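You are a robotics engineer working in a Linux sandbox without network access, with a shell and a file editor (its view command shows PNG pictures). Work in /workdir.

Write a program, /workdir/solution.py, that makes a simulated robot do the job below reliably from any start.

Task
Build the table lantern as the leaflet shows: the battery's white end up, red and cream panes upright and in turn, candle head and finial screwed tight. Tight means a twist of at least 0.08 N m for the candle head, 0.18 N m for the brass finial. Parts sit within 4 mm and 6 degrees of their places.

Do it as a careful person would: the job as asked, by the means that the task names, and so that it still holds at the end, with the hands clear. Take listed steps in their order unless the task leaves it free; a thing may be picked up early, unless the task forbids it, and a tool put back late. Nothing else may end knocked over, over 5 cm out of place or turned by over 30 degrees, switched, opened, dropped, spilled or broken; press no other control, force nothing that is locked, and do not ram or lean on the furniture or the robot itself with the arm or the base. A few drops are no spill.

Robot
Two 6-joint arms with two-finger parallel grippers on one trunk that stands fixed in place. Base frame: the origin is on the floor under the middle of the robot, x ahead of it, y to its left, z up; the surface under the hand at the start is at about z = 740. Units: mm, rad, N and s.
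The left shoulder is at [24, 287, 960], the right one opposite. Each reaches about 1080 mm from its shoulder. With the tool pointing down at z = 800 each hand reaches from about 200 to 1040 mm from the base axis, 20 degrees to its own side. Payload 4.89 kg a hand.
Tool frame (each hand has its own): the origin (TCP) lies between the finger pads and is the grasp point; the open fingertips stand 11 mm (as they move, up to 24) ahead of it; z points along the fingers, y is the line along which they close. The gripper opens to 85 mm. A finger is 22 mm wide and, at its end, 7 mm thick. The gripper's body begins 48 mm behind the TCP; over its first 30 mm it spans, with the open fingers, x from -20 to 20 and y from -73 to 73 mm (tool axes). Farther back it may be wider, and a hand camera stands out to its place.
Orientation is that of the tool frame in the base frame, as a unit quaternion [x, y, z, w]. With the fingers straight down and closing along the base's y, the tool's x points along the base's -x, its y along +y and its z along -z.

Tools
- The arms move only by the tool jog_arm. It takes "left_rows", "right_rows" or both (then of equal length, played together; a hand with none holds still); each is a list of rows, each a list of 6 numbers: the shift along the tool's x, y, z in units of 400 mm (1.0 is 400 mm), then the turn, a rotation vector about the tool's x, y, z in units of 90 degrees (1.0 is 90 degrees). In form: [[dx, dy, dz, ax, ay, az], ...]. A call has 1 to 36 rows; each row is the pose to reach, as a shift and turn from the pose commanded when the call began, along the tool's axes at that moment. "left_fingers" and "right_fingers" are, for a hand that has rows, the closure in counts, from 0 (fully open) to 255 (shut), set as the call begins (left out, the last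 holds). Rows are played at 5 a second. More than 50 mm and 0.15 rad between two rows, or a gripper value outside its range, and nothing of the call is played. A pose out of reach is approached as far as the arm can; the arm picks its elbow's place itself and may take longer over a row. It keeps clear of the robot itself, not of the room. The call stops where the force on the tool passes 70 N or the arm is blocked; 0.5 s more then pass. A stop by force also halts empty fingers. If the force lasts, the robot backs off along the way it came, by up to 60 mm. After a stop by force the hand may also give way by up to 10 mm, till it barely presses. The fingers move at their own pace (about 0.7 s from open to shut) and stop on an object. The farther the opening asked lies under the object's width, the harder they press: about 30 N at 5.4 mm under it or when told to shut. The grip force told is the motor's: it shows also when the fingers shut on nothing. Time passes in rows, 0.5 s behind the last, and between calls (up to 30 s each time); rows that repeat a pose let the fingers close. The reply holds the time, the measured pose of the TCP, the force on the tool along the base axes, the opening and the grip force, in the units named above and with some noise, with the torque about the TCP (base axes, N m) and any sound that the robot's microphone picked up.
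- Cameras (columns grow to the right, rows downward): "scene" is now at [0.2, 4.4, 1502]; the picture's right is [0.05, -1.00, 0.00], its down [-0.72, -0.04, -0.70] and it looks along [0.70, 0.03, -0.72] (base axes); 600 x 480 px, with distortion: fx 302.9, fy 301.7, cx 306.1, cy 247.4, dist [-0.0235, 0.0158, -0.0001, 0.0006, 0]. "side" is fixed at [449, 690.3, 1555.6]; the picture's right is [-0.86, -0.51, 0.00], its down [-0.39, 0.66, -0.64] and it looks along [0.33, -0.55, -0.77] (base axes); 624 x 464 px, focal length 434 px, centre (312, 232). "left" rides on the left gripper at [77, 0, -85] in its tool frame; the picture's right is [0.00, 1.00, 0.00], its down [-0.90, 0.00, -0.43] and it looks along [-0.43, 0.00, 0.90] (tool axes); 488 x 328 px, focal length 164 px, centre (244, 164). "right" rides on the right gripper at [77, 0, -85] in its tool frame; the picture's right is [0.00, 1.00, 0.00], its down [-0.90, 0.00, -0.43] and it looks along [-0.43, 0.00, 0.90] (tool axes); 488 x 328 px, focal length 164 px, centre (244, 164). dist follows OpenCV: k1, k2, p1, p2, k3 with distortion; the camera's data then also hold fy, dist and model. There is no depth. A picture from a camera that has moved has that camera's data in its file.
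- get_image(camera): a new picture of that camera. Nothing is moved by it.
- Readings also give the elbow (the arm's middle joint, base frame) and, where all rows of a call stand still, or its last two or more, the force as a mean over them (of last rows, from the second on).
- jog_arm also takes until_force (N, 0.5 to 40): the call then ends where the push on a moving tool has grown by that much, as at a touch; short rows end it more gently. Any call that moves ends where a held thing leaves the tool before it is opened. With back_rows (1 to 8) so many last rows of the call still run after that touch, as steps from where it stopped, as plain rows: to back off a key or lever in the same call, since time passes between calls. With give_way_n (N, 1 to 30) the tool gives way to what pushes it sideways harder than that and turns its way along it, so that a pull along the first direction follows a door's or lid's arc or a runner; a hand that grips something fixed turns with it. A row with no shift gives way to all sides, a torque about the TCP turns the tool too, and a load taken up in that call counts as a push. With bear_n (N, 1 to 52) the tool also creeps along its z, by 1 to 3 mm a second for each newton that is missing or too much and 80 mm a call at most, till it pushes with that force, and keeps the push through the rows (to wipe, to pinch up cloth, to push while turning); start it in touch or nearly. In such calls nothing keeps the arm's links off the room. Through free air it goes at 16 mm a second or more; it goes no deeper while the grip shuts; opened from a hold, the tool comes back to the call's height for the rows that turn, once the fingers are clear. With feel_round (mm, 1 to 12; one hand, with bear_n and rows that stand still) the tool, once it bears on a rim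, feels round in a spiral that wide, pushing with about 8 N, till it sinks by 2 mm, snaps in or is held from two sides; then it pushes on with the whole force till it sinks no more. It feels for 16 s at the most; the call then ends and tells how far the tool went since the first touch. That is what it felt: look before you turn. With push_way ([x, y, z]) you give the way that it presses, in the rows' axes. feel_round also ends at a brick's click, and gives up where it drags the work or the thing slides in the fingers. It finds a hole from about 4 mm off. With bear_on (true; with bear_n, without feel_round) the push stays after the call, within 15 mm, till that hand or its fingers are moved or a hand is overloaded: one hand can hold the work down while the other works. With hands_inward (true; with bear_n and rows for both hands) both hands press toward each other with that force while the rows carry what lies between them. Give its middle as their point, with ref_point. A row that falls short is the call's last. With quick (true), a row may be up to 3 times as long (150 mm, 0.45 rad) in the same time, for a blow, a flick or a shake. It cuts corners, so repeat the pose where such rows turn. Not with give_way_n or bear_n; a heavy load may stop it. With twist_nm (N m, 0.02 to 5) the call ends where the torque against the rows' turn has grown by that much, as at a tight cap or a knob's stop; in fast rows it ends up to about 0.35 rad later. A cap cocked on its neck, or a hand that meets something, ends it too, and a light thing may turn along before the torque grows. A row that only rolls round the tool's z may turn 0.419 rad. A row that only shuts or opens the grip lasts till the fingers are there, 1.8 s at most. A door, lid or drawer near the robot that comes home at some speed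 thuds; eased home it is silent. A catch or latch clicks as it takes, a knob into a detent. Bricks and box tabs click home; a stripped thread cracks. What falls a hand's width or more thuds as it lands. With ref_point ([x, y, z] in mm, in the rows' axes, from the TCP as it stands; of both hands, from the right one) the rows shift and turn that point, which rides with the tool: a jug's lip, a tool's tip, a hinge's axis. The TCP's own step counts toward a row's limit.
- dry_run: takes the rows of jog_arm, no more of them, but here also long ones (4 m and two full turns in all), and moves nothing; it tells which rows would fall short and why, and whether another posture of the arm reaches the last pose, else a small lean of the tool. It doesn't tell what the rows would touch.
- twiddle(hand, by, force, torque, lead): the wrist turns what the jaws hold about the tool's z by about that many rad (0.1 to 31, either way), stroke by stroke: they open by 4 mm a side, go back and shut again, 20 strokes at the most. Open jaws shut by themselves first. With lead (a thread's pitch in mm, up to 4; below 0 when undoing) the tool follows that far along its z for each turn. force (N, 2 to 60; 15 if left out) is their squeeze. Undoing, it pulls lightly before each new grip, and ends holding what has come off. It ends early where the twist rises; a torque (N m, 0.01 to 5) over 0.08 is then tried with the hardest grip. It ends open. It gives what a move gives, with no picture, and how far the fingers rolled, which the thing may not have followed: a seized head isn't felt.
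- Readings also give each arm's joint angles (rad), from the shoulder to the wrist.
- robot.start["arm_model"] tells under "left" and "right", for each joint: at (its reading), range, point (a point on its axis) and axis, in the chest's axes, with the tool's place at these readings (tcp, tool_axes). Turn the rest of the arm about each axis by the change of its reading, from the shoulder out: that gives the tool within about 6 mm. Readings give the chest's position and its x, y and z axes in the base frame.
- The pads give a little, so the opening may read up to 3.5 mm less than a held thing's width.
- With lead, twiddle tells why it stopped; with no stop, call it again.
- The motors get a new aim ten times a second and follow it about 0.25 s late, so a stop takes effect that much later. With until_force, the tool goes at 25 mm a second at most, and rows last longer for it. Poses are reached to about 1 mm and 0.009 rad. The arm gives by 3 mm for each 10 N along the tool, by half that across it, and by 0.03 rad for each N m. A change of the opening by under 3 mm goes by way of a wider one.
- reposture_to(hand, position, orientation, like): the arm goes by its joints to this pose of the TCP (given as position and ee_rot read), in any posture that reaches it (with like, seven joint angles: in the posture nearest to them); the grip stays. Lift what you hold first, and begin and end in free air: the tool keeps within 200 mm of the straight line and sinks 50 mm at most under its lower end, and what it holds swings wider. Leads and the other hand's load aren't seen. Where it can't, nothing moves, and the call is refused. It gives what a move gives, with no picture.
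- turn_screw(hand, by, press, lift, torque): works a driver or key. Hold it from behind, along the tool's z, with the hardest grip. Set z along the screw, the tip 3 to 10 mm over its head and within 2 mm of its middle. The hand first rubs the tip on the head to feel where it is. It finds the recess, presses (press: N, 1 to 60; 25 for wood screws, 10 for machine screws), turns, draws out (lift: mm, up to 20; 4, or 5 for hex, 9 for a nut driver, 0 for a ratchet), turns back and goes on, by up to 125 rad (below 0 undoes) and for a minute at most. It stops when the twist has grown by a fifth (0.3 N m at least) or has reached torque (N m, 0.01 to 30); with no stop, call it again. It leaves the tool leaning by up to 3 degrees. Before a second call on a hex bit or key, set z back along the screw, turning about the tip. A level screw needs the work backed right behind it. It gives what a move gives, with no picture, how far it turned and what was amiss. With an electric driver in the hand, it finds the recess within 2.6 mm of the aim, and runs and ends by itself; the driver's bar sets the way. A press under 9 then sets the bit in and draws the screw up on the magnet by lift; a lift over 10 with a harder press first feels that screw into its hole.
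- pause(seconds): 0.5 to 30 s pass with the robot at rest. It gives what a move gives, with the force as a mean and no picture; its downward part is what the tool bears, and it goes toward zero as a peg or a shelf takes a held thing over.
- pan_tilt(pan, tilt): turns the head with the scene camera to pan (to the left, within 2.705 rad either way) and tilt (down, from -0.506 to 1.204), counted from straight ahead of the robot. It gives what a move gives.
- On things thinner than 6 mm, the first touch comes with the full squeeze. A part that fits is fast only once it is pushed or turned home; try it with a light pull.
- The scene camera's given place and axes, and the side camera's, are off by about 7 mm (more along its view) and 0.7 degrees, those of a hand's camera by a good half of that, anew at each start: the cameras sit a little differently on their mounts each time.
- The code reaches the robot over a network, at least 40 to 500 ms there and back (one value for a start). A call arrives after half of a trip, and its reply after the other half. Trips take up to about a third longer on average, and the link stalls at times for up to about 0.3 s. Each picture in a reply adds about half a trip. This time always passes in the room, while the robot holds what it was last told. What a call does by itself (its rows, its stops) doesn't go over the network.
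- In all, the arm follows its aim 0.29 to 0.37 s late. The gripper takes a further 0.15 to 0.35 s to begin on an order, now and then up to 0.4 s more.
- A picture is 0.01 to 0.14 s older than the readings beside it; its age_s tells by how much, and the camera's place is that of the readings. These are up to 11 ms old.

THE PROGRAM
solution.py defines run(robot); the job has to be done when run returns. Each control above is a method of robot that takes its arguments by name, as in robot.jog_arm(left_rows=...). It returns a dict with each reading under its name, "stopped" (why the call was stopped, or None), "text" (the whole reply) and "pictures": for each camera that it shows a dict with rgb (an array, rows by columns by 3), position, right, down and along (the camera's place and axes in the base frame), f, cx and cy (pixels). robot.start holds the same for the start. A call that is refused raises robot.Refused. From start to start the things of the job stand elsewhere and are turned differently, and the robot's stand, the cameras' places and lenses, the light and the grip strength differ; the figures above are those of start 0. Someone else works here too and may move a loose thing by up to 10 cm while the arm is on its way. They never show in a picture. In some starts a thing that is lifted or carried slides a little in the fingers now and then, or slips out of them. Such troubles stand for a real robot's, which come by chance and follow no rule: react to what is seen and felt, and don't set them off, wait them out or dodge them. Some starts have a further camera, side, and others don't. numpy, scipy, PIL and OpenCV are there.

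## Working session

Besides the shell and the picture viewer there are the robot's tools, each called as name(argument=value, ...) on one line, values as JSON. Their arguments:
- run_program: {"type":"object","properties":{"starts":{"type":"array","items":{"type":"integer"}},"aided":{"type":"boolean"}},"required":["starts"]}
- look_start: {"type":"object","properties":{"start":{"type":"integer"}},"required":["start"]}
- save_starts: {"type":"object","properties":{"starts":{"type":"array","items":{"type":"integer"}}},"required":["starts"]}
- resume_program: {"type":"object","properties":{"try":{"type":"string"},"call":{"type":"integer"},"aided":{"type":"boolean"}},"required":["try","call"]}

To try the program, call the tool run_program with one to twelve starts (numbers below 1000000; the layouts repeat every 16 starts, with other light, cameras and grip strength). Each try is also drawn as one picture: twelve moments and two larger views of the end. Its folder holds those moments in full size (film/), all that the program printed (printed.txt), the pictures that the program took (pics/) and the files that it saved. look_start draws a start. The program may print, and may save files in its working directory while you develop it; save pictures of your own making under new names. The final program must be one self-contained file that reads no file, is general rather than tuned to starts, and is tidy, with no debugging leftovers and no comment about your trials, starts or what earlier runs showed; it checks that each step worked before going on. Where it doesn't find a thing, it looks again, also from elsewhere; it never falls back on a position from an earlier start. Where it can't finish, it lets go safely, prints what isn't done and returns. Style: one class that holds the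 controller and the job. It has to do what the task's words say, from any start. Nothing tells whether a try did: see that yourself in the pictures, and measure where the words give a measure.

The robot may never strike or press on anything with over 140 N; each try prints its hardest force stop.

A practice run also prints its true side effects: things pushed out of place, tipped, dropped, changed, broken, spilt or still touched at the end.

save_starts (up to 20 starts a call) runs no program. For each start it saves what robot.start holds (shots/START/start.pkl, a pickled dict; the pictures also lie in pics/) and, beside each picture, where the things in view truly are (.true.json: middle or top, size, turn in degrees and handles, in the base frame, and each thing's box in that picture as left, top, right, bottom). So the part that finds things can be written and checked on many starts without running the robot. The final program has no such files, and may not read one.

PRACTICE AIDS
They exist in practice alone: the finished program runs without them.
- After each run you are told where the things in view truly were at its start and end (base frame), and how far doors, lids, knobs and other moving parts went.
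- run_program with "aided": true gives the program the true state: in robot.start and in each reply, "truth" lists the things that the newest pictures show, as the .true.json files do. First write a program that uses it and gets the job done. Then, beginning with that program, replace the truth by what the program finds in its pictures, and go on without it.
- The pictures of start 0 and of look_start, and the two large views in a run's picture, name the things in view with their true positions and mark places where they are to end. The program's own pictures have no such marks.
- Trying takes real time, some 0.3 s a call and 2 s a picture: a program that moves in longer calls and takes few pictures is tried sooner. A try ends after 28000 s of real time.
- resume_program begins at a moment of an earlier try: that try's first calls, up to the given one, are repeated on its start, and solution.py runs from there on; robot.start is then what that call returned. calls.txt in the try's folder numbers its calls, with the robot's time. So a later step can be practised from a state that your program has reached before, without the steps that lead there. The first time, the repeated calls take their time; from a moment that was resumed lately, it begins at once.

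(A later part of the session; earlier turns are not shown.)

```bash
cd /workdir; sed -n 1,420p src/c_controller.py
```

```text
# ---------------------------------------------------------------- the job

def grip_rule(heights, width, yaws=range(0, 360, 15), tilts=(0, 15, 30), spare=24, lift=12, toppled=None):
    """Where and how a standing part is pinched, how much wider the jaws open, how far it is lifted,
    and the height, width and spare opening of the pinch if it has toppled."""
    return Record(heights=heights, width=width, yaws=yaws, tilts=tilts, spare=spare, lift=lift,
                  toppled=toppled or (heights[0], width, 16))


def seat_rule(entry, force, short=4.0, twist=None, lead=None):
    """The height from which a part goes straight down, its push, how far short it may stop,
    and for a screwed part the twist (N m) that it is given and its thread's pitch."""
    return Record(entry=entry, force=force, short=short, twist=twist, lead=lead)


def new_part(kind, pose, frame):
    """A thing on the table. Its frame is the rack or base that it sits in, its origin where it was taken."""
    return Record(kind=kind, pose=pose, frame=frame, missing=False, looks=LOOKS.get(kind),
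                  origin=Record(frame=frame, pose=pose))


def top_of(part):
    return carry(part.pose, MODELS[part.kind].skin)[:, 2].max()


GRIPS = {
    "base": grip_rule((48,), 25),
    "battery": grip_rule((42,), 14, toppled=(35, 14, 16)),
    "candle head": grip_rule((26,), 34, tilts=(0,)),
    "chimney": grip_rule((86,), 53, spare=22, toppled=(76, 53, 16)),
    "post": grip_rule((120, 127), 19, yaws=(60, 90, 120, 240, 270, 300), spare=11, lift=30,
                      toppled=(105, 20, 20)),
    "pane": grip_rule((106, 114, 122), 4, yaws=(0, 180), spare=14, lift=28, toppled=(105, 60, 11)),
    "crown": grip_rule((42,), 24, yaws=range(0, 360, 60)),
    "roof": grip_rule((46,), 46, yaws=range(0, 360, 60), tilts=(0,)),
    "finial": grip_rule((19.5,), 26, tilts=(0,), toppled=(18, 26, 22)),
}
SEATS = {
    "battery": seat_rule(65, 6, short=12),
    "candle head": seat_rule(81, 5, short=8, twist=0.13, lead=1.5),
    "chimney": seat_rule(120, 6, short=3),
    "post": seat_rule(26, 10),
    "pane": seat_rule(152.5, 6, short=55),
    "crown": seat_rule(152.5, 10, short=3),
    "roof": seat_rule(220, 8),
    "finial": seat_rule(220.5, 5, short=10.5, twist=0.26, lead=1.25),
}
CONTENTS = {kind: 6 if kind in ("post", "pane") else 1 for kind in SEATS}
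RACKS = {"post rack": Record(member="post", seats=POST_RACK, pitch=70, play=(1.2, 1.2, 0, 0.7, 0.7, 1.5)),
         "pane rack": Record(member="pane", seats=PANE_RACK, pitch=35, play=(0.8, 0.5, 0, 2.5, 0.3, 0.5))}
PROBES = [(0, 0), (0, 0), (0, 1.5), (0, -1.5), (1.5, 0), (-1.5, 0), (0, 0),
          (1.5, 2.6), (-1.5, -2.6), (-1.5, 2.6), (1.5, -2.6), (3, 0), (-3, 0)]
SURVEY_OFFSETS = [(0, 0), (110, -90), (-60, 80), (60, 150)]
SAFE_HEIGHT = TABLE + 200
EDGE_GRIP_GAP = 42
ATTEMPTS = 7


def standing_grasps(kind):
    """The ways to pinch a part that stands; tool is the tool's pose in the part's frame."""
    rule = GRIPS[kind]
    for height, tilt, yaw in itertools.product(rule.heights, rule.tilts, rule.yaws):
        cost = tilt + 2.5 * (height - rule.heights[0]) + 8 * (kind == "post" and yaw % 180 != 90)
        tool = shift(z=height) @ downward(yaw, tilt) @ shift(z=12 - fingertips(rule.width))
        yield Record(tool=tool, pinch=UP * height, width=rule.width, slack=3,
                     opening=rule.width + rule.spare, cost=cost)


def toppled_grasps(kind, pose):
    """The ways to pinch a part that lies in this pose: slanted near its top, or straight anywhere."""
    (top, width, spare), shape = GRIPS[kind].toppled, MODELS[kind]
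    across = pose[:3, 0] if kind == "pane" else unit(np.cross(UP, pose[:3, 2]))
    ways = ring(12, 1, 0) @ pose[:3, :3].T if kind != "pane" and pose[2, 2] < -0.9 else (across, -across)
    pinches = [(top, tilt) for tilt in (0, 15, 30, 45, 58, -15, -30, -45, -58)]
    pinches += [(height, tilt) for height in (0.6 * top, 0.2 * top) for tilt in (0, 30, -30)]
    for way, (height, tilt), opening in itertools.product(ways, pinches, (width + spare, width + 7)):
        tool, down = shift(*carry(pose, UP * height)), unit(way * way[2] - UP)
        tool[:3, :3] = np.c_[np.cross(way, down), way, down]
        tool = tool @ turn("y", -tilt) @ shift(z=12 - fingertips(width))
        lowest = carry(tool, np.concatenate(hand_solids(width)[:2]))[:, 2].min()
        tool = inverse(pose) @ shift(z=max(0.0, TABLE - 0.3 - lowest)) @ tool
        palm = [planes_of(solid) for solid in hand_solids(width)[6:]]
        if clearance(carry(inverse(tool), shape.skin), 0, palm) > 2:
            cost = 0.5 * abs(tilt) + 12 * (tilt < 0) + 25 * (height != top) + 25 * (opening < width + spare)
            yield Record(tool=tool, pinch=UP * height, width=width, slack=10, opening=opening, cost=cost)


class LanternBuilder:
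    """Controls the two arms and builds the lantern with them."""

    def __init__(self, robot):
        self.robot = robot
        self.readings = dict(robot.start)
        self.aim = {hand: self.tool(hand) for hand in HANDS}
        self.lenses = {hand: Record(error=np.zeros(7), white=None) for hand in HANDS}
        self.parts = {}
        self.held = None
        self.overview = []
        self.table = None
        self.wall = np.inf

    # ------------------------------------------------------------ moving

    def call(self, control, **arguments):
        reply = getattr(self.robot, control)(**arguments)
        self.readings.update(reply)
        if self.held:
            self.set_pose(self.held.part, self.tool(self.held.hand) @ self.held.pose)
        return reply

    def tool(self, hand):
        rotation = Rotation.from_quat(self.readings[hand + "_ee_rot"])
        return twist(self.readings[hand + "_position"], rotation.as_rotvec())

    def opening(self, hand):
        return float(np.clip(self.readings[hand + "_grip_width"], 0, 85))

    def loaded(self, hand):
        return bool(self.held) and self.held.hand == hand

    def play(self, hand, poses, **options):
        """Takes the tool through the poses. Gives the reason if the move was stopped."""
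        stopped = None
        while poses and not stopped:
            batch, poses = poses[:20], poses[20:]
            steps = [inverse(self.aim[hand]) @ pose for pose in batch]
            rows = [np.r_[step[:3, 3] / 400, rotvec_of(step) / (np.pi / 2)].tolist() for step in steps]
            stopped = self.call("jog_arm", **{hand + "_rows": rows}, **options)["stopped"]
            miss = inverse(batch[-1]) @ self.tool(hand)
            arrived = np.linalg.norm(miss[:3, 3]) < 5 and np.linalg.norm(rotvec_of(miss)) < 0.02
            self.aim[hand] = batch[-1] if arrived and not stopped else self.tool(hand)
            if self.loaded(hand) and not self.holding(stopped):
                kind, self.held = self.held.part.kind, None
                raise RuntimeError(f"the {kind} slipped out of the fingers")
            if poses and not arrived and not stopped:
                self.note("  SHORT", P(batch[-1]), P(self.aim[hand]), self.readings[hand + "_joint angles"])  # dev
                if np.linalg.norm(miss[:3, 3]) > 40:
                    raise RuntimeError(f"the {hand} arm does not follow")
                poses = straight_way(hand, self.aim[hand], poses[0], 30) + poses[1:]
        return stopped

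    def holding(self, stopped):
        """Whether the last move's readings say that the part is still in the fingers."""
        narrowed = self.held.width - self.opening(self.held.hand)
        return "left the tool" not in (stopped or "") and narrowed < min(self.held.width / 2, 9)

    def glide(self, hand, *goals, step=40):
        """Moves through free air, in straight lines from goal to goal."""
        poses = [self.aim[hand]]
        for goal in goals:
            poses += straight_way(hand, poses[-1], goal, step)
        stopped = self.play(hand, poses[1:] + poses[-1:])
        if stopped:
            raise RuntimeError(f"the {hand} arm was stopped: {stopped}")

    def feel(self, hand, goal, force, step):
        """Moves toward the goal until the tool meets this force. Tells whether it did."""
        return bool(self.play(hand, straight_way(hand, self.aim[hand], goal, step), until_force=force))

    def rise(self, hand, height, step=12):
        self.glide(hand, shift(z=height) @ self.aim[hand], step=step)

    def lower(self, hand, depth, force, step=2.5):
        return self.feel(hand, shift(z=-depth) @ self.aim[hand], force, step)

    def settle(self, hand, goal, tip=(0, 0, 0), tolerance=0.6):
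        """Corrects the tool's pose until a point that rides with it is where the goal puts it."""
        for _ in range(8):
            tool = self.tool(hand)
            miss, lean = carry(goal, tip) - carry(tool, tip), rotvec_of(goal @ inverse(tool))
            if np.hypot(*miss[:2]) < tolerance and abs(miss[2]) < 1.2 and np.linalg.norm(lean) < 0.009:
                break
            self.aim[hand] = tool
            better = nudged(tool, np.r_[miss, lean * (np.linalg.norm(lean) > 0.005)], carry(tool, tip))
            self.play(hand, straight_way(hand, tool, better, 10))
            tolerance += 0.04
        self.aim[hand] = self.tool(hand)

    def set_jaws(self, hand, opening):
        counts = int(np.clip(round(255 * (1 - opening / 85.5)), 0, 255))
        self.play(hand, [self.aim[hand]] * 2, **{hand + "_fingers": counts})

    def room(self, hand, pose, opening, solids):
        """The distance from the hand, the wrist and what is held to the table, the wall and solids."""
        points, room = hand_skin(int(np.ceil(opening / 2) * 2))
        if self.loaded(hand):
            skin = carry(self.held.pose, MODELS[self.held.part.kind].skin)
            points, room = np.r_[points, skin], np.r_[room, np.full(len(skin), 2)]
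        points, room = np.r_[carry(pose, points), posture(hand, pose).joints], np.r_[room, 65, 65, 65]
        heights = points[:, 2] - TABLE
        fingertip = room == 0
        least = min(np.where(fingertip, 20 * (heights + 1), heights - room).min(),
                    (self.wall - points[:, 1] - room).min())
        return min(least, clearance(points, room, solids)) if least > -3 else least

    def reachable(self, hand, pose):
        """The pose, drawn in as far as the arm's reach and the wall on the left need."""
        for _ in range(2):
            pose = shift(y=min(0.0, self.wall - 75 - posture(hand, pose).joints[:, 1].max())) @ pose
        return within_reach(hand, pose)

    def travel(self, hand, goal):
        """Parks the other hand and takes this one to the goal, or as near as it can get."""
        self.park(HANDS[hand == "left"])
        self.cross(hand, self.reachable(hand, goal))

    def park(self, hand):
        if np.linalg.norm(self.aim[hand][:3, 3] - PARKED[hand][:3, 3]) > 20:
            self.cross(hand, PARKED[hand])

    def cross(self, hand, goal):
        """Goes up, across and down to the goal, by the lowest way that is well clear."""
        start, opening, loaded = self.aim[hand], self.opening(hand), self.loaded(hand)
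        solids, margin = self.obstacles(), 35 if loaded and self.held.part.kind == "pane" else 22
        ends = min(25, *(self.room(hand, pose, opening, solids) - 3 for pose in (start, goal)))
        lowest = max(start[2, 3], goal[2, 3])
        if not loaded and np.linalg.norm((goal - start)[:2, 3]) > 30:
            lowest = max(lowest, SAFE_HEIGHT)
        best = None
        for height in lowest + np.array([0, 15, 30, 60, 90, 120, 160, 200, 250]):
            tops = [self.reachable(hand, shift(z=height - pose[2, 3]) @ pose) for pose in (start, goal)]
            bulge = max(posture(hand, pose).joints[:, 1].max()
                        for pose in straight_way(hand, *tops, 30)) - (self.wall - 74)
            if bulge > 0:
                tops[1:1] = [shift(y=-bulge - 10) @ pose for pose in tops]
            up, *across, down = (min(self.room(hand, pose, opening, solids)
                                     for pose in straight_way(hand, *leg, 30))
                                 for leg in zip([start, *tops], [*tops, goal]))
            spare = min(min(across) - margin, min(up, down) - ends)
            if best is None or spare > best[0] + 0.5:
                best = spare, min(across), tops
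            if spare >= 0:
                break
        if best[1] < 3:
            raise RuntimeError(f"the {hand} arm finds no clear way")
        self.glide(hand, *best[2], goal, step=28 if loaded else 45)

    # ------------------------------------------------------------ what is where

    def members(self, frame):
        return [part for part in self.parts.values() if part.frame is frame]

    def shape_of(self, frame):
        return assembly(MODELS[frame.kind], [(MODELS[part.kind], inverse(frame.pose) @ part.pose)
                                             for part in self.members(frame)])

    def set_pose(self, frame, pose):
        for part in self.members(frame):
            part.pose = pose @ inverse(frame.pose) @ part.pose
        frame.pose = pose

    def others(self, *left_out):
        return [part for part in self.parts.values()
                if not any(one is part or one is part.frame for one in left_out)]

    def obstacles(self, *left_out, with_held=False):
        left_out += (self.held.part,) if self.held and not with_held else ()
        return [planes for part in self.others(*left_out)
                for planes in carried_planes(MODELS[part.kind], part.pose)]

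    def free_table(self, *movable):
        """For each cell, its distance from the table's rim and from all but the movable parts."""
        free = self.table > 0
        for part in self.others(*movable):
            sides = ConvexHull(carry(part.pose, MODELS[part.kind].skin)[:, :2]).equations
            free &= (GRID[..., :2] @ sides[:, :2].T + sides[:, 2]).max(axis=-1) > 0
        return depth_inside(free)

    def free_places(self, part, hand):
        """Upright poses at some roomy places on the table, well within the hand's reach."""
        need, room = MODELS[part.kind].radius + 10, self.free_table(part)
        merit = (np.minimum(room, max(75, need + 15)) - 20 * np.maximum(need - room, 0)
                 - 0.4 * np.maximum(away(SHOULDERS[hand]) - 660, 0) - 0.01 * away(part.pose[:3, 3])
                 - 2 * np.maximum(GRID[..., 1] - self.wall + 230, 0))
        spots, least = [], merit.max() - 100
        while len(spots) < 6 and merit.max() > least:
            spots.append(GRID.reshape(-1, 3)[merit.argmax()])
            merit[away(spots[-1]) < 55] = -np.inf
        return [upright(*spot, yaw) for spot in spots for yaw in range(0, 360, 20)]

    # ------------------------------------------------------------ looking

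    def look(self, hand):
        picture = self.robot.get_image(camera=hand)["pictures"][hand]
        view = make_view(picture, self.lenses[hand], self.opening(hand))
        if self.loaded(hand):
            self.set_pose(self.held.part, view.tool @ self.held.pose)
        return view

    def look_from(self, hand, pose):
        self.travel(hand, pose)
        if self.opening(hand) < 80 and not self.loaded(hand):
            self.set_jaws(hand, 85)
        return self.look(hand)

    def survey(self, offset=(0, 0)):
        """Looks over the whole table from high up, with both hands."""
        def station(hand, x, y, tilt):
            return self.look_from(hand, shift(x + offset[0], y + offset[1], 1110) @ downward(0, tilt))

        self.overview = [station("right", 620, -300, 12), station("right", 650, -20, 8),
                         station("left", 600, 120, 12), station("left", 730, 400, 5)]
        if self.table is None:
            corner = table_corner(self.overview)
            self.table = np.minimum(GRID[..., :2] - corner, corner + TABLE_SIZE - GRID[..., :2]).min(axis=-1)
            self.wall = corner[1] + TABLE_SIZE[1] + 15
        self.overview.append(station("left", 600, min(self.wall - 190, 640), 12))

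    def candidates(self, part, views, near=False):
        """Fits at the places on the table where the views may show the part standing, best first."""
        shape, others = self.shape_of(part), self.others(part)
        solids = self.obstacles(part, with_held=True)

        def allowed(places):
            free = on_grid(self.table, places) > -10
            if near:
                free &= np.linalg.norm((places - part.pose[:3, 3])[:, :2], axis=1) < 130
            return free & (distances(places + (0, 0, 5), solids).min(axis=0) > min(shape.radius / 2, 20))

        masked = [without(view, others) for view in views] if shape.radius < 50 else views
        count = 1 if shape.radius > 50 else 2 if near else 5
        found = []
        for colour, pose in colour_candidates(shape, yaw_of(part.pose), masked, allowed, count):
            fit = self.fit_in_place(part, pose, views, 8)
            self.note("  candidate", part.kind, round(colour, 2), fit)  # dev
            if colour > 0.15 and fit.support > 0.35:
                found.append((colour + fit.support, fit))
        return [fit for _, fit in sorted(found, key=lambda entry: -entry[0])]

    def fit_in_place(self, part, pose, views, spread):
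        """Fits a resting thing that may be shifted and turned a little from a pose."""
        shape = self.shape_of(part) if standing(pose) else LOOSE_MODELS[part.kind]
        solids = self.obstacles(part, with_held=True)
        yaw = min(spread / 2, 3) * bool(shape.period) if standing(pose) else spread * 50 / shape.height
        spread = freedom(spread, spread, yaw=yaw)
        if part.kind not in RACKS:
            return fit_pose(shape, pose, views, spread, solids, (0, 0, shape.height / 2))
        fit = self.fit_rack(part, pose, views, spread, solids)
        for step in (RACKS[part.kind].pitch, -RACKS[part.kind].pitch):
            other = self.fit_rack(part, fit.pose @ shift(y=step), views, spread, solids)
            while sureness(other) > sureness(fit):
                fit, other = other, self.fit_rack(part, other.pose @ shift(y=step), views, spread, solids)
        return fit

    def fit_rack(self, rack, pose, views, spread, solids):
        """Fits a rack, and then each part as it stands in it. The support is that of them all."""
        shape, member = MODELS[rack.kind], MODELS[RACKS[rack.kind].member]
        seats = [inverse(rack.pose) @ part.pose for part in self.members(rack)]

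        def cover(pose, but=None):
            return solids + [planes for seat in seats if seat is not but
                             for planes in carried_planes(member, pose @ seat)]

        fit = fit_pose(shape, pose, views, spread, cover(pose))
        fit.members = [fit_pose(member, fit.pose @ seat, views,
                                freedom(*RACKS[rack.kind].play, axes=fit.pose @ seat),
                                cover(fit.pose, seat) + carried_planes(shape, fit.pose)) for seat in seats]
        fit.seen, met = np.sum([(one.seen, one.seen * one.support) for one in [fit, *fit.members]], axis=0)
        fit.support = met / max(fit.seen, 6)
        return fit

    def track(self, part, view, spread=3.0):
        """Measures a resting thing anew, also if it has moved. Tells whether the view shows it."""
        fit = self.fit_in_place(part, part.pose, [view], spread)
        sure = 0.85 if part.kind in RACKS else 0.78 if MODELS[part.kind].radius < 35 else 0.6
        if fit.support < sure and fit.seen > 12 and standing(part.pose) and part.kind not in ("post", "pane"):
            self.note("  poor", part.kind, fit)  # dev
            for found in self.candidates(part, [view], near=True):
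                found = self.fit_in_place(part, found.pose, [view], spread)
                if found.support > max(fit.support + 0.05, 0.55) and found.seen > 12:
                    fit = found
        self.note("  track", part.kind, fit, fit.pose[:2, 3] - part.pose[:2, 3])  # dev
        if fit.support < (0.65 if part.kind in RACKS else 0.45):
            return False
        self.set_pose(part, fit.pose)
        for member, seen in zip(self.members(part), getattr(fit, "members", ())):
            self.note("  in rack", seen, seen.pose[:3, 3] - member.pose[:3, 3])  # dev
            member.missing = seen.support < 0.4 and seen.seen > 20
            if seen.support > 0.55 and seen.seen > 20:
                member.pose = seen.pose
        return True

    def viewpoint(self, hand, target, height, yaw, tilt=0):
        """A pose from which the hand looks along its fingers at the target; None if there is none."""
        pose = shift(*target) @ downward(yaw, tilt) @ shift(z=-height)
        if attainable(hand, pose) and self.room(hand, pose, self.opening(hand), self.obstacles()) > 20:
            return pose
        return None

    def nearer_hand(self, place):
        return min(HANDS, key=lambda hand: np.linalg.norm(place - SHOULDERS[hand]))

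    def look_closely(self, part):
        """Looks at a part from above, with the hand that reaches it best."""
        hand = self.nearer_hand(part.pose[:3, 3])
        height = max(SAFE_HEIGHT, TABLE + self.shape_of(part).height + 60)
        solids, best = self.obstacles(part), None
        heading = posture(hand, part.pose @ downward()).heading
        for yaw in heading + np.array([0, 40, -40, 80, -80, 120, -120, 160, -160]):
            pose = self.reachable(hand, shift(*part.pose[:2, 3], height) @ downward(yaw))
            eye, skin = carry(pose, CAMERA_MOUNT[:3, 3]), carry(part.pose, MODELS[part.kind].skin)
            shown = 1 - np.mean(np.any([hidden(skin, eye, planes, 0) for planes in solids], axis=0))
            score = shown - abs(yaw - heading) / 2000 + min(self.room(hand, pose, 85, solids) - 20, 0)
            if best is None or score > best[0]:
                best = score, pose
        return self.look_from(hand, best[1])

    def circle(self, place, height=SAFE_HEIGHT, radius=35):
        """Views of a place on the table from three sides."""
        hand, solids, views = self.nearer_hand(place), self.obstacles(), []
        heading = posture(hand, shift(*place) @ downward()).heading
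        for yaw in heading + np.array([-115, 0, 115]):
            poses = [self.reachable(hand, shift(*place[:2], height + more) @ downward(yaw) @ shift(x=radius))
                     for more in range(0, 240, 30)]
            rooms = [min(self.room(hand, pose, 85, solids), 25) // 5 for pose in poses]
            views.append(self.look_from(hand, poses[int(np.argmax(rooms))]))
        return views
```

```bash
cd /workdir; sed -n 420,790p src/c_controller.py
```

```text
    def find(self, part):
        """Finds a standing part in the overview, looking again from elsewhere if need be."""
        for offset in SURVEY_OFFSETS:
            if any(offset):
                self.survey(offset)
            for fit in self.candidates(part, self.overview)[:3]:
                self.set_pose(part, fit.pose)
                if MODELS[part.kind].radius > 35 or self.track(part, self.look_closely(part), 5):
                    return
        raise RuntimeError(f"the {part.kind} was not found")

    def add(self, kind):
        part = self.parts[kind] = new_part(kind, np.eye(4), None)
        if kind in RACKS:
            member = RACKS[kind].member
            for number, seat in enumerate(RACKS[kind].seats):
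                self.parts[f"{member} {number}"] = new_part(member, seat, part)
        self.find(part)

    def relocate(self, part):
        """Looks for a rack or the base where it was, and then all over the table."""
        if not self.track(part, self.look_closely(part), 5):
            self.survey()
            self.find(part)

    def fit_freely(self, part, pose, views, seated=False):
        """Fits a part near any pose, or near a seat in which it may lean."""
        shape, solids = LOOSE_MODELS[part.kind], self.obstacles(part)
        roll, sway = 6 * bool(shape.period), 300 / max(shape.height, 50)
        pivot = (0, 0, 0 if seated else shape.height / 2)

        def fitted(pose, *spread):
            return fit_pose(shape, pose, views, freedom(*spread, axes=pose), solids, pivot)

        spread = np.r_[(1.5, 1.5, 0.5) if seated else (4, 4, 5), sway, sway, roll]
        fit = fitted(pose, *spread)
        for scale in (2.5, 1.8):
            other = fitted(fitted(fit.pose, *spread * scale).pose, *spread * 0.6)
            fit = max(fit, other, key=sureness)
        if part.kind == "post":
            fit = max((fitted(fit.pose @ turn("z", angle), 1.5, 1.5, 0.5 if seated else 3, 1, 1, 10)
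                       for angle in range(0, 360, 30)), key=sureness)
        return fit if seated else self.fit_resting(part, fit, views)

    def fit_resting(self, part, fit, views):
        """The fit, laid on the table unless it is better as it leans on something."""
        shape, solids = LOOSE_MODELS[part.kind], self.obstacles(part)
        rest, skin = resting(shape, fit.pose), carry(fit.pose, shape.skin)
        spread = freedom(2.5, 2.5, yaw=3 * (bool(shape.period) or not standing(rest)))
        laid = fit_pose(shape, rest, views, spread, solids, (0, 0, shape.height / 2))
        on_edge = part.kind == "pane" and abs(rest[2, 1]) < 0.5
        propped = clearance(skin, 0, solids) < 8 and skin[:, 2].min() > TABLE - 4
        margin = -0.1 if buried(shape, laid.pose, solids) > 0.05 else 0.04
        return fit if on_edge or propped and sureness(fit) > sureness(laid) + margin else laid

    def loose_fits(self, part, views, seats, place, reach):
        """Fits of a part that may lie anyhow near a place or be in one of the seats, best first."""
        shape, looks, solids = MODELS[part.kind], part.looks, self.obstacles(part)
        slender = part.kind in ("post", "pane")
        guesses = [] if slender else [fit.pose for fit in self.candidates(part, views)[:2]]
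        if looks:
            alike = [other for other in self.others(part) if MODELS[other.kind].height > 90
                     or any(colour in looks[0][0] for colour, _, _ in MODELS[other.kind].colours)]
            masked = [without(view, alike) for view in views]
            top = GRID[self.table > 0][:, :2]
            low, high = np.clip([place[:2] - reach, place[:2] + reach], top.min(axis=0), top.max(axis=0))
            guesses += toppled_candidates(shape, looks, masked, solids, low, high)
        if part.kind in ("battery", "candle head", "finial"):
            guesses += [flipped(shape, pose) for pose in guesses]
        fits = []
        for pose, seated in [(pose, False) for pose in guesses] + [(pose, True) for pose in seats]:
            fit = self.fit_freely(part, pose, views, seated)
            colour = looks_score(looks, fit.pose[None], masked)[0] if looks else 0.5
            if looks and standing(fit.pose) and not slender:
                colour = max(colour, colour_score(shape, fit.pose[None, :3, 3], fit.pose, masked)[0])
            fit.merit = (sureness(fit) + 0.7 * np.clip(colour, 0, 0.6)
                         + (0.1 if seated else -buried(shape, fit.pose, solids)))
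            self.note("  loose", part.kind, fit, round(colour, 2), seated, round(fit.merit, 2))  # dev
            fits.append(fit)
        return sorted(fits, key=lambda fit: -fit.merit)

    def search(self, part, seats=()):
        """Finds a loose part, in whatever pose it has come to rest."""
        shape, seats = MODELS[part.kind], [*seats, part.origin.pose]
        places, seen, offsets = [middle_of(shape, part.pose)], [], SURVEY_OFFSETS[:3]
        part.pose, best = shift(*places[0][:2]), Record(merit=0.5, pose=None)
        while best.merit < 0.72 and len(seen) < 7 and (places or offsets):
            if places:
                seen.append(places.pop(0))
                views = self.circle(seen[-1], max(SAFE_HEIGHT, seen[-1][2] + shape.height / 2 + 40))
                fits = self.loose_fits(part, views, seats, seen[-1], 320)
                near = np.linalg.norm((middle_of(shape, fits[0].pose) - seen[-1])[:2]) < 70
                if near and fits[0].support > 0.55 and fits[0].merit > best.merit:
                    best = Record(merit=fits[0].merit, pose=self.top_end(part, fits[0].pose, views))
            else:
                self.survey(offsets.pop(0))
                fits = self.loose_fits(part, self.overview, [], seen[0], 2000)
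            for fit in fits[:2]:
                place = middle_of(shape, fit.pose)
                if fit.merit > 0.5 and all(np.linalg.norm((place - old)[:2]) > 60 for old in seen + places):
                    places.append(place)
        if best.pose is None:
            raise LookupError(f"the {part.kind} was not found")
        part.pose = best.pose
        if np.linalg.norm((part.pose - part.origin.pose)[:3, 3]) < 8 and standing(part.pose):
            part.frame = part.origin.frame
        self.note("FOUND", part.kind, P(part.pose), middle_of(shape, part.pose), round(best.merit, 2), bool(part.frame))  # dev

    def top_end(self, part, pose, views):
        """The pose, turned end for end where the part's shape doesn't tell which end is the top."""
        if part.kind == "pane":
            keep = picture_is_upright(pose, views)
        elif part.kind in ("post", "chimney"):
            toward = unit(SHOULDERS[self.nearer_hand(pose[:3, 3])] - pose[:3, 3])
            keep = pose[:3, 2] @ (toward * (1, 1, 0) + 6 * UP) > 0
        else:
            keep = True
        return pose if keep else flipped(MODELS[part.kind], pose)

    def view_base(self, hand):
        """Views of the base from all round, as far as the hand gets there, and its pose in each."""
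        base, views, seen = self.parts["base"], [], []
        heading = posture(hand, base.pose @ downward()).heading
        for yaw, height, tilt in ((0, 230, 0), (-75, 200, 0), (-155, 190, 0), (-90, 110, 0), (-50, 120, 30),
                                  (0, 95, 0), (50, 120, 30), (85, 110, 0), (160, 130, 0), (80, 220, 0)):
            poses = (self.viewpoint(hand, base.pose[:3, 3] + (0, 0, 10), height + more, heading + yaw,
                                    tilt + lean) for lean in (0, 15, 30) for more in (0, 40, 80))
            pose = next((pose for pose in poses if pose is not None), None)
            if pose is not None:
                view, before = self.look_from(hand, pose), base.pose[:3, 3]
                self.track(base, view, 4)
                if np.linalg.norm(base.pose[:3, 3] - before) > 20:
                    views, seen = [], []
                views.append(view)
                seen.append(base.pose)
        return views, seen

    def calibrate_camera(self, hand):
        """Corrects a hand camera's mounting errors. Tells whether it had views from all round."""
        base = self.parts["base"]
        for _ in range(3):
            views, poses = self.view_base(hand)
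            if len(views) < 3:
                return False
            fit = calibrate(MODELS["base"], views, poses, self.obstacles(base))
            self.note("calibrated", hand, len(views), fit.error * (1, 1, 1, 1e3, 1e3, 1e3, 100), np.array([fit.worst, fit.support]))  # dev
            if fit.support > 0.75 and fit.worst > 0.5:
                self.lenses[hand].error = fit.error
                self.set_pose(base, fit.pose)
                return len(views) > 8
            self.relocate(base)
        return False

    def sort_panes(self):
        """The panes in the order in which they are set in: the three red ones, then the cream ones."""
        rack = self.parts["pane rack"]
        self.relocate(rack)
        hand = self.nearer_hand(rack.pose[:3, 3])
        views = [self.look_from(hand, shift(*carry(rack.pose, (0, side, 0))[:2], SAFE_HEIGHT) @ downward())
                 for side in (0, -70, 70)]
        self.track(rack, views[0])

        def redness(pane):
            face, values = carry(pane.pose, sheet((-22, -8, 8, 22), range(35, 120, 10))), []
            for view in views:
                eye, pixels = camera_of(view)[:3, 3], project(view, face)
                covered = np.any([hidden(face, eye, planes, 2) for planes in self.obstacles(pane)], axis=0)
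                slant = np.abs(unit(face - eye) @ pane.pose[:3, 1])
                shown = in_picture(view, pixels) & ~covered & ~behind_gripper(view, face, 3) & (slant > 0.15)
                values += list(sample(colour_maps(view)["red"], pixels[None])[0, shown])
            self.note("  redness", len(values), np.mean(values or [0.3]))  # dev
            return np.mean(values or [0.3])

        panes = self.members(rack)
        red = np.argsort(np.argsort([-redness(pane) for pane in panes])) < 3
        for pane, is_red in zip(panes, red):
            pane.looks = LOOKS["red pane" if is_red else "cream pane"]
        return [panes[k] for k in np.argsort(~red, kind="stable")]

    # ------------------------------------------------------------ picking up

    def comfort(self, hand, pose, opening, solids, rise):
        """What a pose costs in reach, wrist roll and room, with a rise above it; inf if barred."""
        stance = posture(hand, pose)
        spare = min(stance.spare, posture(hand, shift(z=rise) @ pose).spare)
        if spare < 0 or not attainable(hand, pose) or lean_of(pose) < 100:
            return np.inf
        room = self.room(hand, pose, opening, solids)
        return np.inf if room < 1.5 else (max(0, 25 - spare) + 3 * max(0, 15 - room)
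                                          + abs(stance.roll) / 30)

    def plan_grasp(self, part, starts, goals, rise):
        """The best grasp that takes the part from one of the starts to one of the goals, or None."""
        solids, known, best = self.obstacles(part), {}, Record(cost=np.inf)

        def cheapest(hand, grasp, poses, rise):
            options = [(np.inf, None)]
            for pose in poses:
                key = hand, grasp.opening, ((pose @ grasp.tool).round(2) + 0.0).tobytes()
                if key not in known:
                    known[key] = self.comfort(hand, pose @ grasp.tool, grasp.opening, solids, rise)
                options.append((known[key], pose))
                if known[key] < 3 and len(poses) > 30:
                    break
            return min(options, key=lambda option: option[0])

        grasps = standing_grasps(part.kind) if standing(starts[0]) else toppled_grasps(part.kind, starts[0])
        for grasp, hand in itertools.product(sorted(grasps, key=lambda one: one.cost), HANDS):
            if grasp.cost < best.cost:
                cost, start = cheapest(hand, grasp, starts, GRIPS[part.kind].lift + 5)
                cost += grasp.cost
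                if cost < best.cost:
                    cost += cheapest(hand, grasp, goals, rise)[0]
                if cost < best.cost:
                    best = Record(**{**vars(grasp), "cost": cost}, hand=hand, start=start)
        self.note("plan", part.kind, len(starts), len(goals), best.cost < np.inf and (best.hand, P(best.tool), P(best.start @ best.tool), round(best.cost)))  # dev
        return best if best.cost < np.inf else None

    def headroom(self, part, grasp):
        """How far above the grasp the fingers are clear of the part."""
        return top_of(part) + 26 - carry(part.pose, grasp.pinch)[2]

    def sight(self, part, view, spread):
        """Checks that the view shows the part where the hand is going, and measures it."""
        before = part.pose[:3, 3]
        if not self.track(part.frame or part, view, spread):
            raise RuntimeError(f"the {part.kind} is not where it was")
        if part.missing:
            part.frame, part.missing = None, False
            raise RuntimeError(f"the {part.kind} is not in its rack")
        if np.linalg.norm(part.pose[:3, 3] - before) > 15:
            raise RuntimeError(f"the {part.kind} has moved")

    def approach(self, part, grasp):
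        """Brings the open jaws over a part, measuring it on the way."""
        hand, above, solids = grasp.hand, self.headroom(part, grasp), self.obstacles()

        def over(height):
            return self.reachable(hand, shift(z=height) @ part.pose @ grasp.tool)

        near = max(above + np.arange(0, 200, 15),
                   key=lambda height: min(self.room(hand, over(height), 85, solids), 8))
        high = max(near + 20, SAFE_HEIGHT - over(0)[2, 3])
        self.sight(part, self.look_from(hand, over(high)), 4)
        self.glide(hand, over(near))
        self.sight(part, self.look(hand), 2)

    def pinch(self, part, grasp):
        """Lowers the jaws round a part and shuts them."""
        hand, pose = grasp.hand, part.pose @ grasp.tool
        self.set_jaws(hand, grasp.opening)
        self.settle(hand, self.reachable(hand, shift(z=self.headroom(part, grasp)) @ pose), tolerance=1.0)
        if self.feel(hand, pose, 6, 4) and self.tool(hand)[2, 3] > pose[2, 3] + 3:
            raise RuntimeError(f"the fingers met something at the {part.kind}")
        self.settle(hand, pose)
        self.set_jaws(hand, 0)
        self.note("  gripped", self.opening(hand), self.readings[hand + "_gripper_force"], self.readings[hand + "_wrist_force"])  # dev
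        if not -min(grasp.slack + 1, grasp.width / 2) < self.opening(hand) - grasp.width < grasp.slack:
            raise RuntimeError(f"the {part.kind} was missed")

    def pick(self, part, grasp):
        """Takes a part up. If it slides far in the fingers, it is set back."""
        hand, lift = grasp.hand, GRIPS[part.kind].lift
        self.approach(part, grasp)
        part.origin = Record(frame=part.frame, pose=part.pose)
        self.pinch(part, grasp)
        pose = inverse(self.tool(hand)) @ part.pose
        pose = shift(y=-carry(pose, grasp.pinch)[1]) @ pose
        self.held = Record(part=part, hand=hand, grasp=grasp, pose=pose, first=pose, width=self.opening(hand))
        part.frame = None
        self.rise(hand, lift, step=8)
        self.measure_held(self.look(hand))
        if self.slid() > self.headroom(part, grasp) / 4:
            self.lower(hand, lift + 3, 4)
            self.release()
            part.frame = part.origin.frame
            self.set_pose(part, part.origin.pose)
            raise RuntimeError(f"the {part.kind} slid in the fingers and was set back")

    def take(self, part, goals, rise):
        """Takes a part up in a grip with which it can come down on a goal from the rise above it."""
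        for _ in range(6):
            ready = standing(part.pose) or part.kind == "pane"
            final = goals if standing(part.pose) else [shift(z=EDGE_GRIP_GAP) @ goal for goal in goals]
            grasp = ready and self.plan_grasp(part, [part.pose], final, rise)
            if grasp:
                return self.pick(part, grasp)
            self.rearrange(part, final, rise)
        raise RuntimeError(f"no hand can take the {part.kind} to its place")

    def rearrange(self, part, final, rise):
        """Stands a part on a free spot or, failing that, lays it so that it can be stood up."""
        shape, grasp = MODELS[part.kind], None
        goals = self.free_places(part, self.nearer_hand(part.pose[:3, 3]))
        if part.kind != "pane":
            final, rise = goals, 20
            grasp = self.plan_grasp(part, [part.pose], goals, rise)
        if not grasp:
            flat, solids = lying(shape, part.pose), self.obstacles(part)
            flat = shift(*-middle_of(shape, flat)[:2], -TABLE) @ flat
            starts = [goal @ flat for goal in goals]
            starts = [pose for pose in starts if clearance(carry(pose, shape.skin), 0, solids) > 12
                      and on_grid(self.table, carry(pose, shape.skin)).min() > 10]
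            after = starts and self.plan_grasp(part, starts, final, rise)
            goals = [after.start] if after else []
            grasp = self.plan_grasp(part, [part.pose], goals, 20)
        if grasp:
            self.pick(part, grasp)
            self.put_down(goals)
        else:
            self.drag(part)
        self.search(part)

    def plan_drag(self, part):
        """A hand, its pose with the shut fingertips on a part, and a way that draws the part clear."""
        shape, solids = MODELS[part.kind], self.obstacles(part)
        skin, middle = carry(part.pose, shape.skin), middle_of(shape, part.pose)
        flat, hand = carry(lying(shape, part.pose), shape.skin), self.nearer_hand(middle)
        tight, ways = min(clearance(skin, 0, solids), 3) - 1.5, []
        for way in np.concatenate([ring(16, length, 0) for length in (40, 80, 120)]):
            swept = np.concatenate([skin + way * share for share in np.linspace(0.1, 1, 10)])
            if clearance(swept, 0, solids) > tight and on_grid(self.table, flat + way).min() > 15:
                far = np.linalg.norm((middle + way - SHOULDERS[hand])[:2])
                ways.append((0.05 * np.linalg.norm(way) + 0.15 * max(far - 660, 0)
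                             - min(clearance(flat + way, 0, solids), 50), way))
        best = Record(cost=np.inf)
        spots = carry(part.pose, sheet((0, -18, 18) if part.kind == "pane" else (0,),
                                       shape.height * np.array([0.5, 0.3, 0.7, 0.1, 0.9])))
        for (cost, way), spot in itertools.product(sorted(ways, key=lambda entry: entry[0])[:8], spots):
            top = skin[np.linalg.norm((skin - spot)[:, :2], axis=1) < 12, 2].max()
            cost += 0.5 * (top - TABLE) + 0.1 * np.linalg.norm(spot - middle - 30 * unit(way))
            for tilt, yaw in itertools.product((0, 25), range(0, 360, 30)):
                if cost + tilt / 2 < best.cost:
                    pose = shift(*spot[:2], top + 2) @ downward(yaw, tilt) @ shift(z=-fingertips(0))
                    effort = max(self.comfort(hand, shift(*way * share) @ pose, 0, solids, 30)
                                 for share in (0, 0.33, 0.67, 1))
                    if cost + tilt / 2 + effort / 2 < best.cost:
                        best = Record(cost=cost + tilt / 2 + effort / 2, hand=hand, pose=pose, way=way)
        if best.cost == np.inf:
            raise LookupError(f"no hand can take the {part.kind} as it lies")
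        self.note("plan drag", hand, P(best.pose), best.way, round(best.cost))  # dev
        return best

    def drag(self, part):
        """Draws a part that lies too close to something into the open, under the shut fingertips."""
        plan = self.plan_drag(part)
        hand, above = plan.hand, top_of(part) + 50 - plan.pose[2, 3]
        lookout = shift(z=max(above, SAFE_HEIGHT - plan.pose[2, 3])) @ plan.pose
        self.sight(part, self.look_from(hand, lookout), 2)
        self.set_jaws(hand, 0)
        self.settle(hand, shift(z=above) @ plan.pose)
        if not self.feel(hand, shift(z=3) @ plan.pose, 3, 4):
            self.lower(hand, 20, 3, step=1.2)
        self.note("  pressed", P(self.aim[hand]), self.readings[hand + "_wrist_force"])  # dev
        for _ in range(int(np.linalg.norm(plan.way) / 39)):
            poses = [shift(*unit(plan.way) * step) @ self.aim[hand] for step in range(0, 41, 4)]
            self.play(hand, poses, bear_n=4)
            self.aim[hand] = self.tool(hand)
            self.note("  dragged", P(self.aim[hand]), self.readings[hand + "_wrist_force"])  # dev
        self.rise(hand, above)
        part.pose = shift(*plan.way) @ part.pose

    def backdrop(self, tool):
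        """The share of the held part's lower edges that the camera sees against the bare table."""
        shape = MODELS[self.held.part.kind]
        points = carry(tool @ self.held.pose, shape.skin[shape.skin[:, 2] < 20][::3])
        eye = carry(tool, CAMERA_MOUNT[:3, 3])
        behind = eye + (points - eye) * (eye[2] - TABLE - 1) / np.maximum(eye[2] - points[:, 2:], 1)
        covered = [hidden(behind, eye, planes, 6) for planes in self.obstacles()]
        return np.mean((on_grid(self.table, behind) > 0) & ~np.any(covered, axis=0))
```

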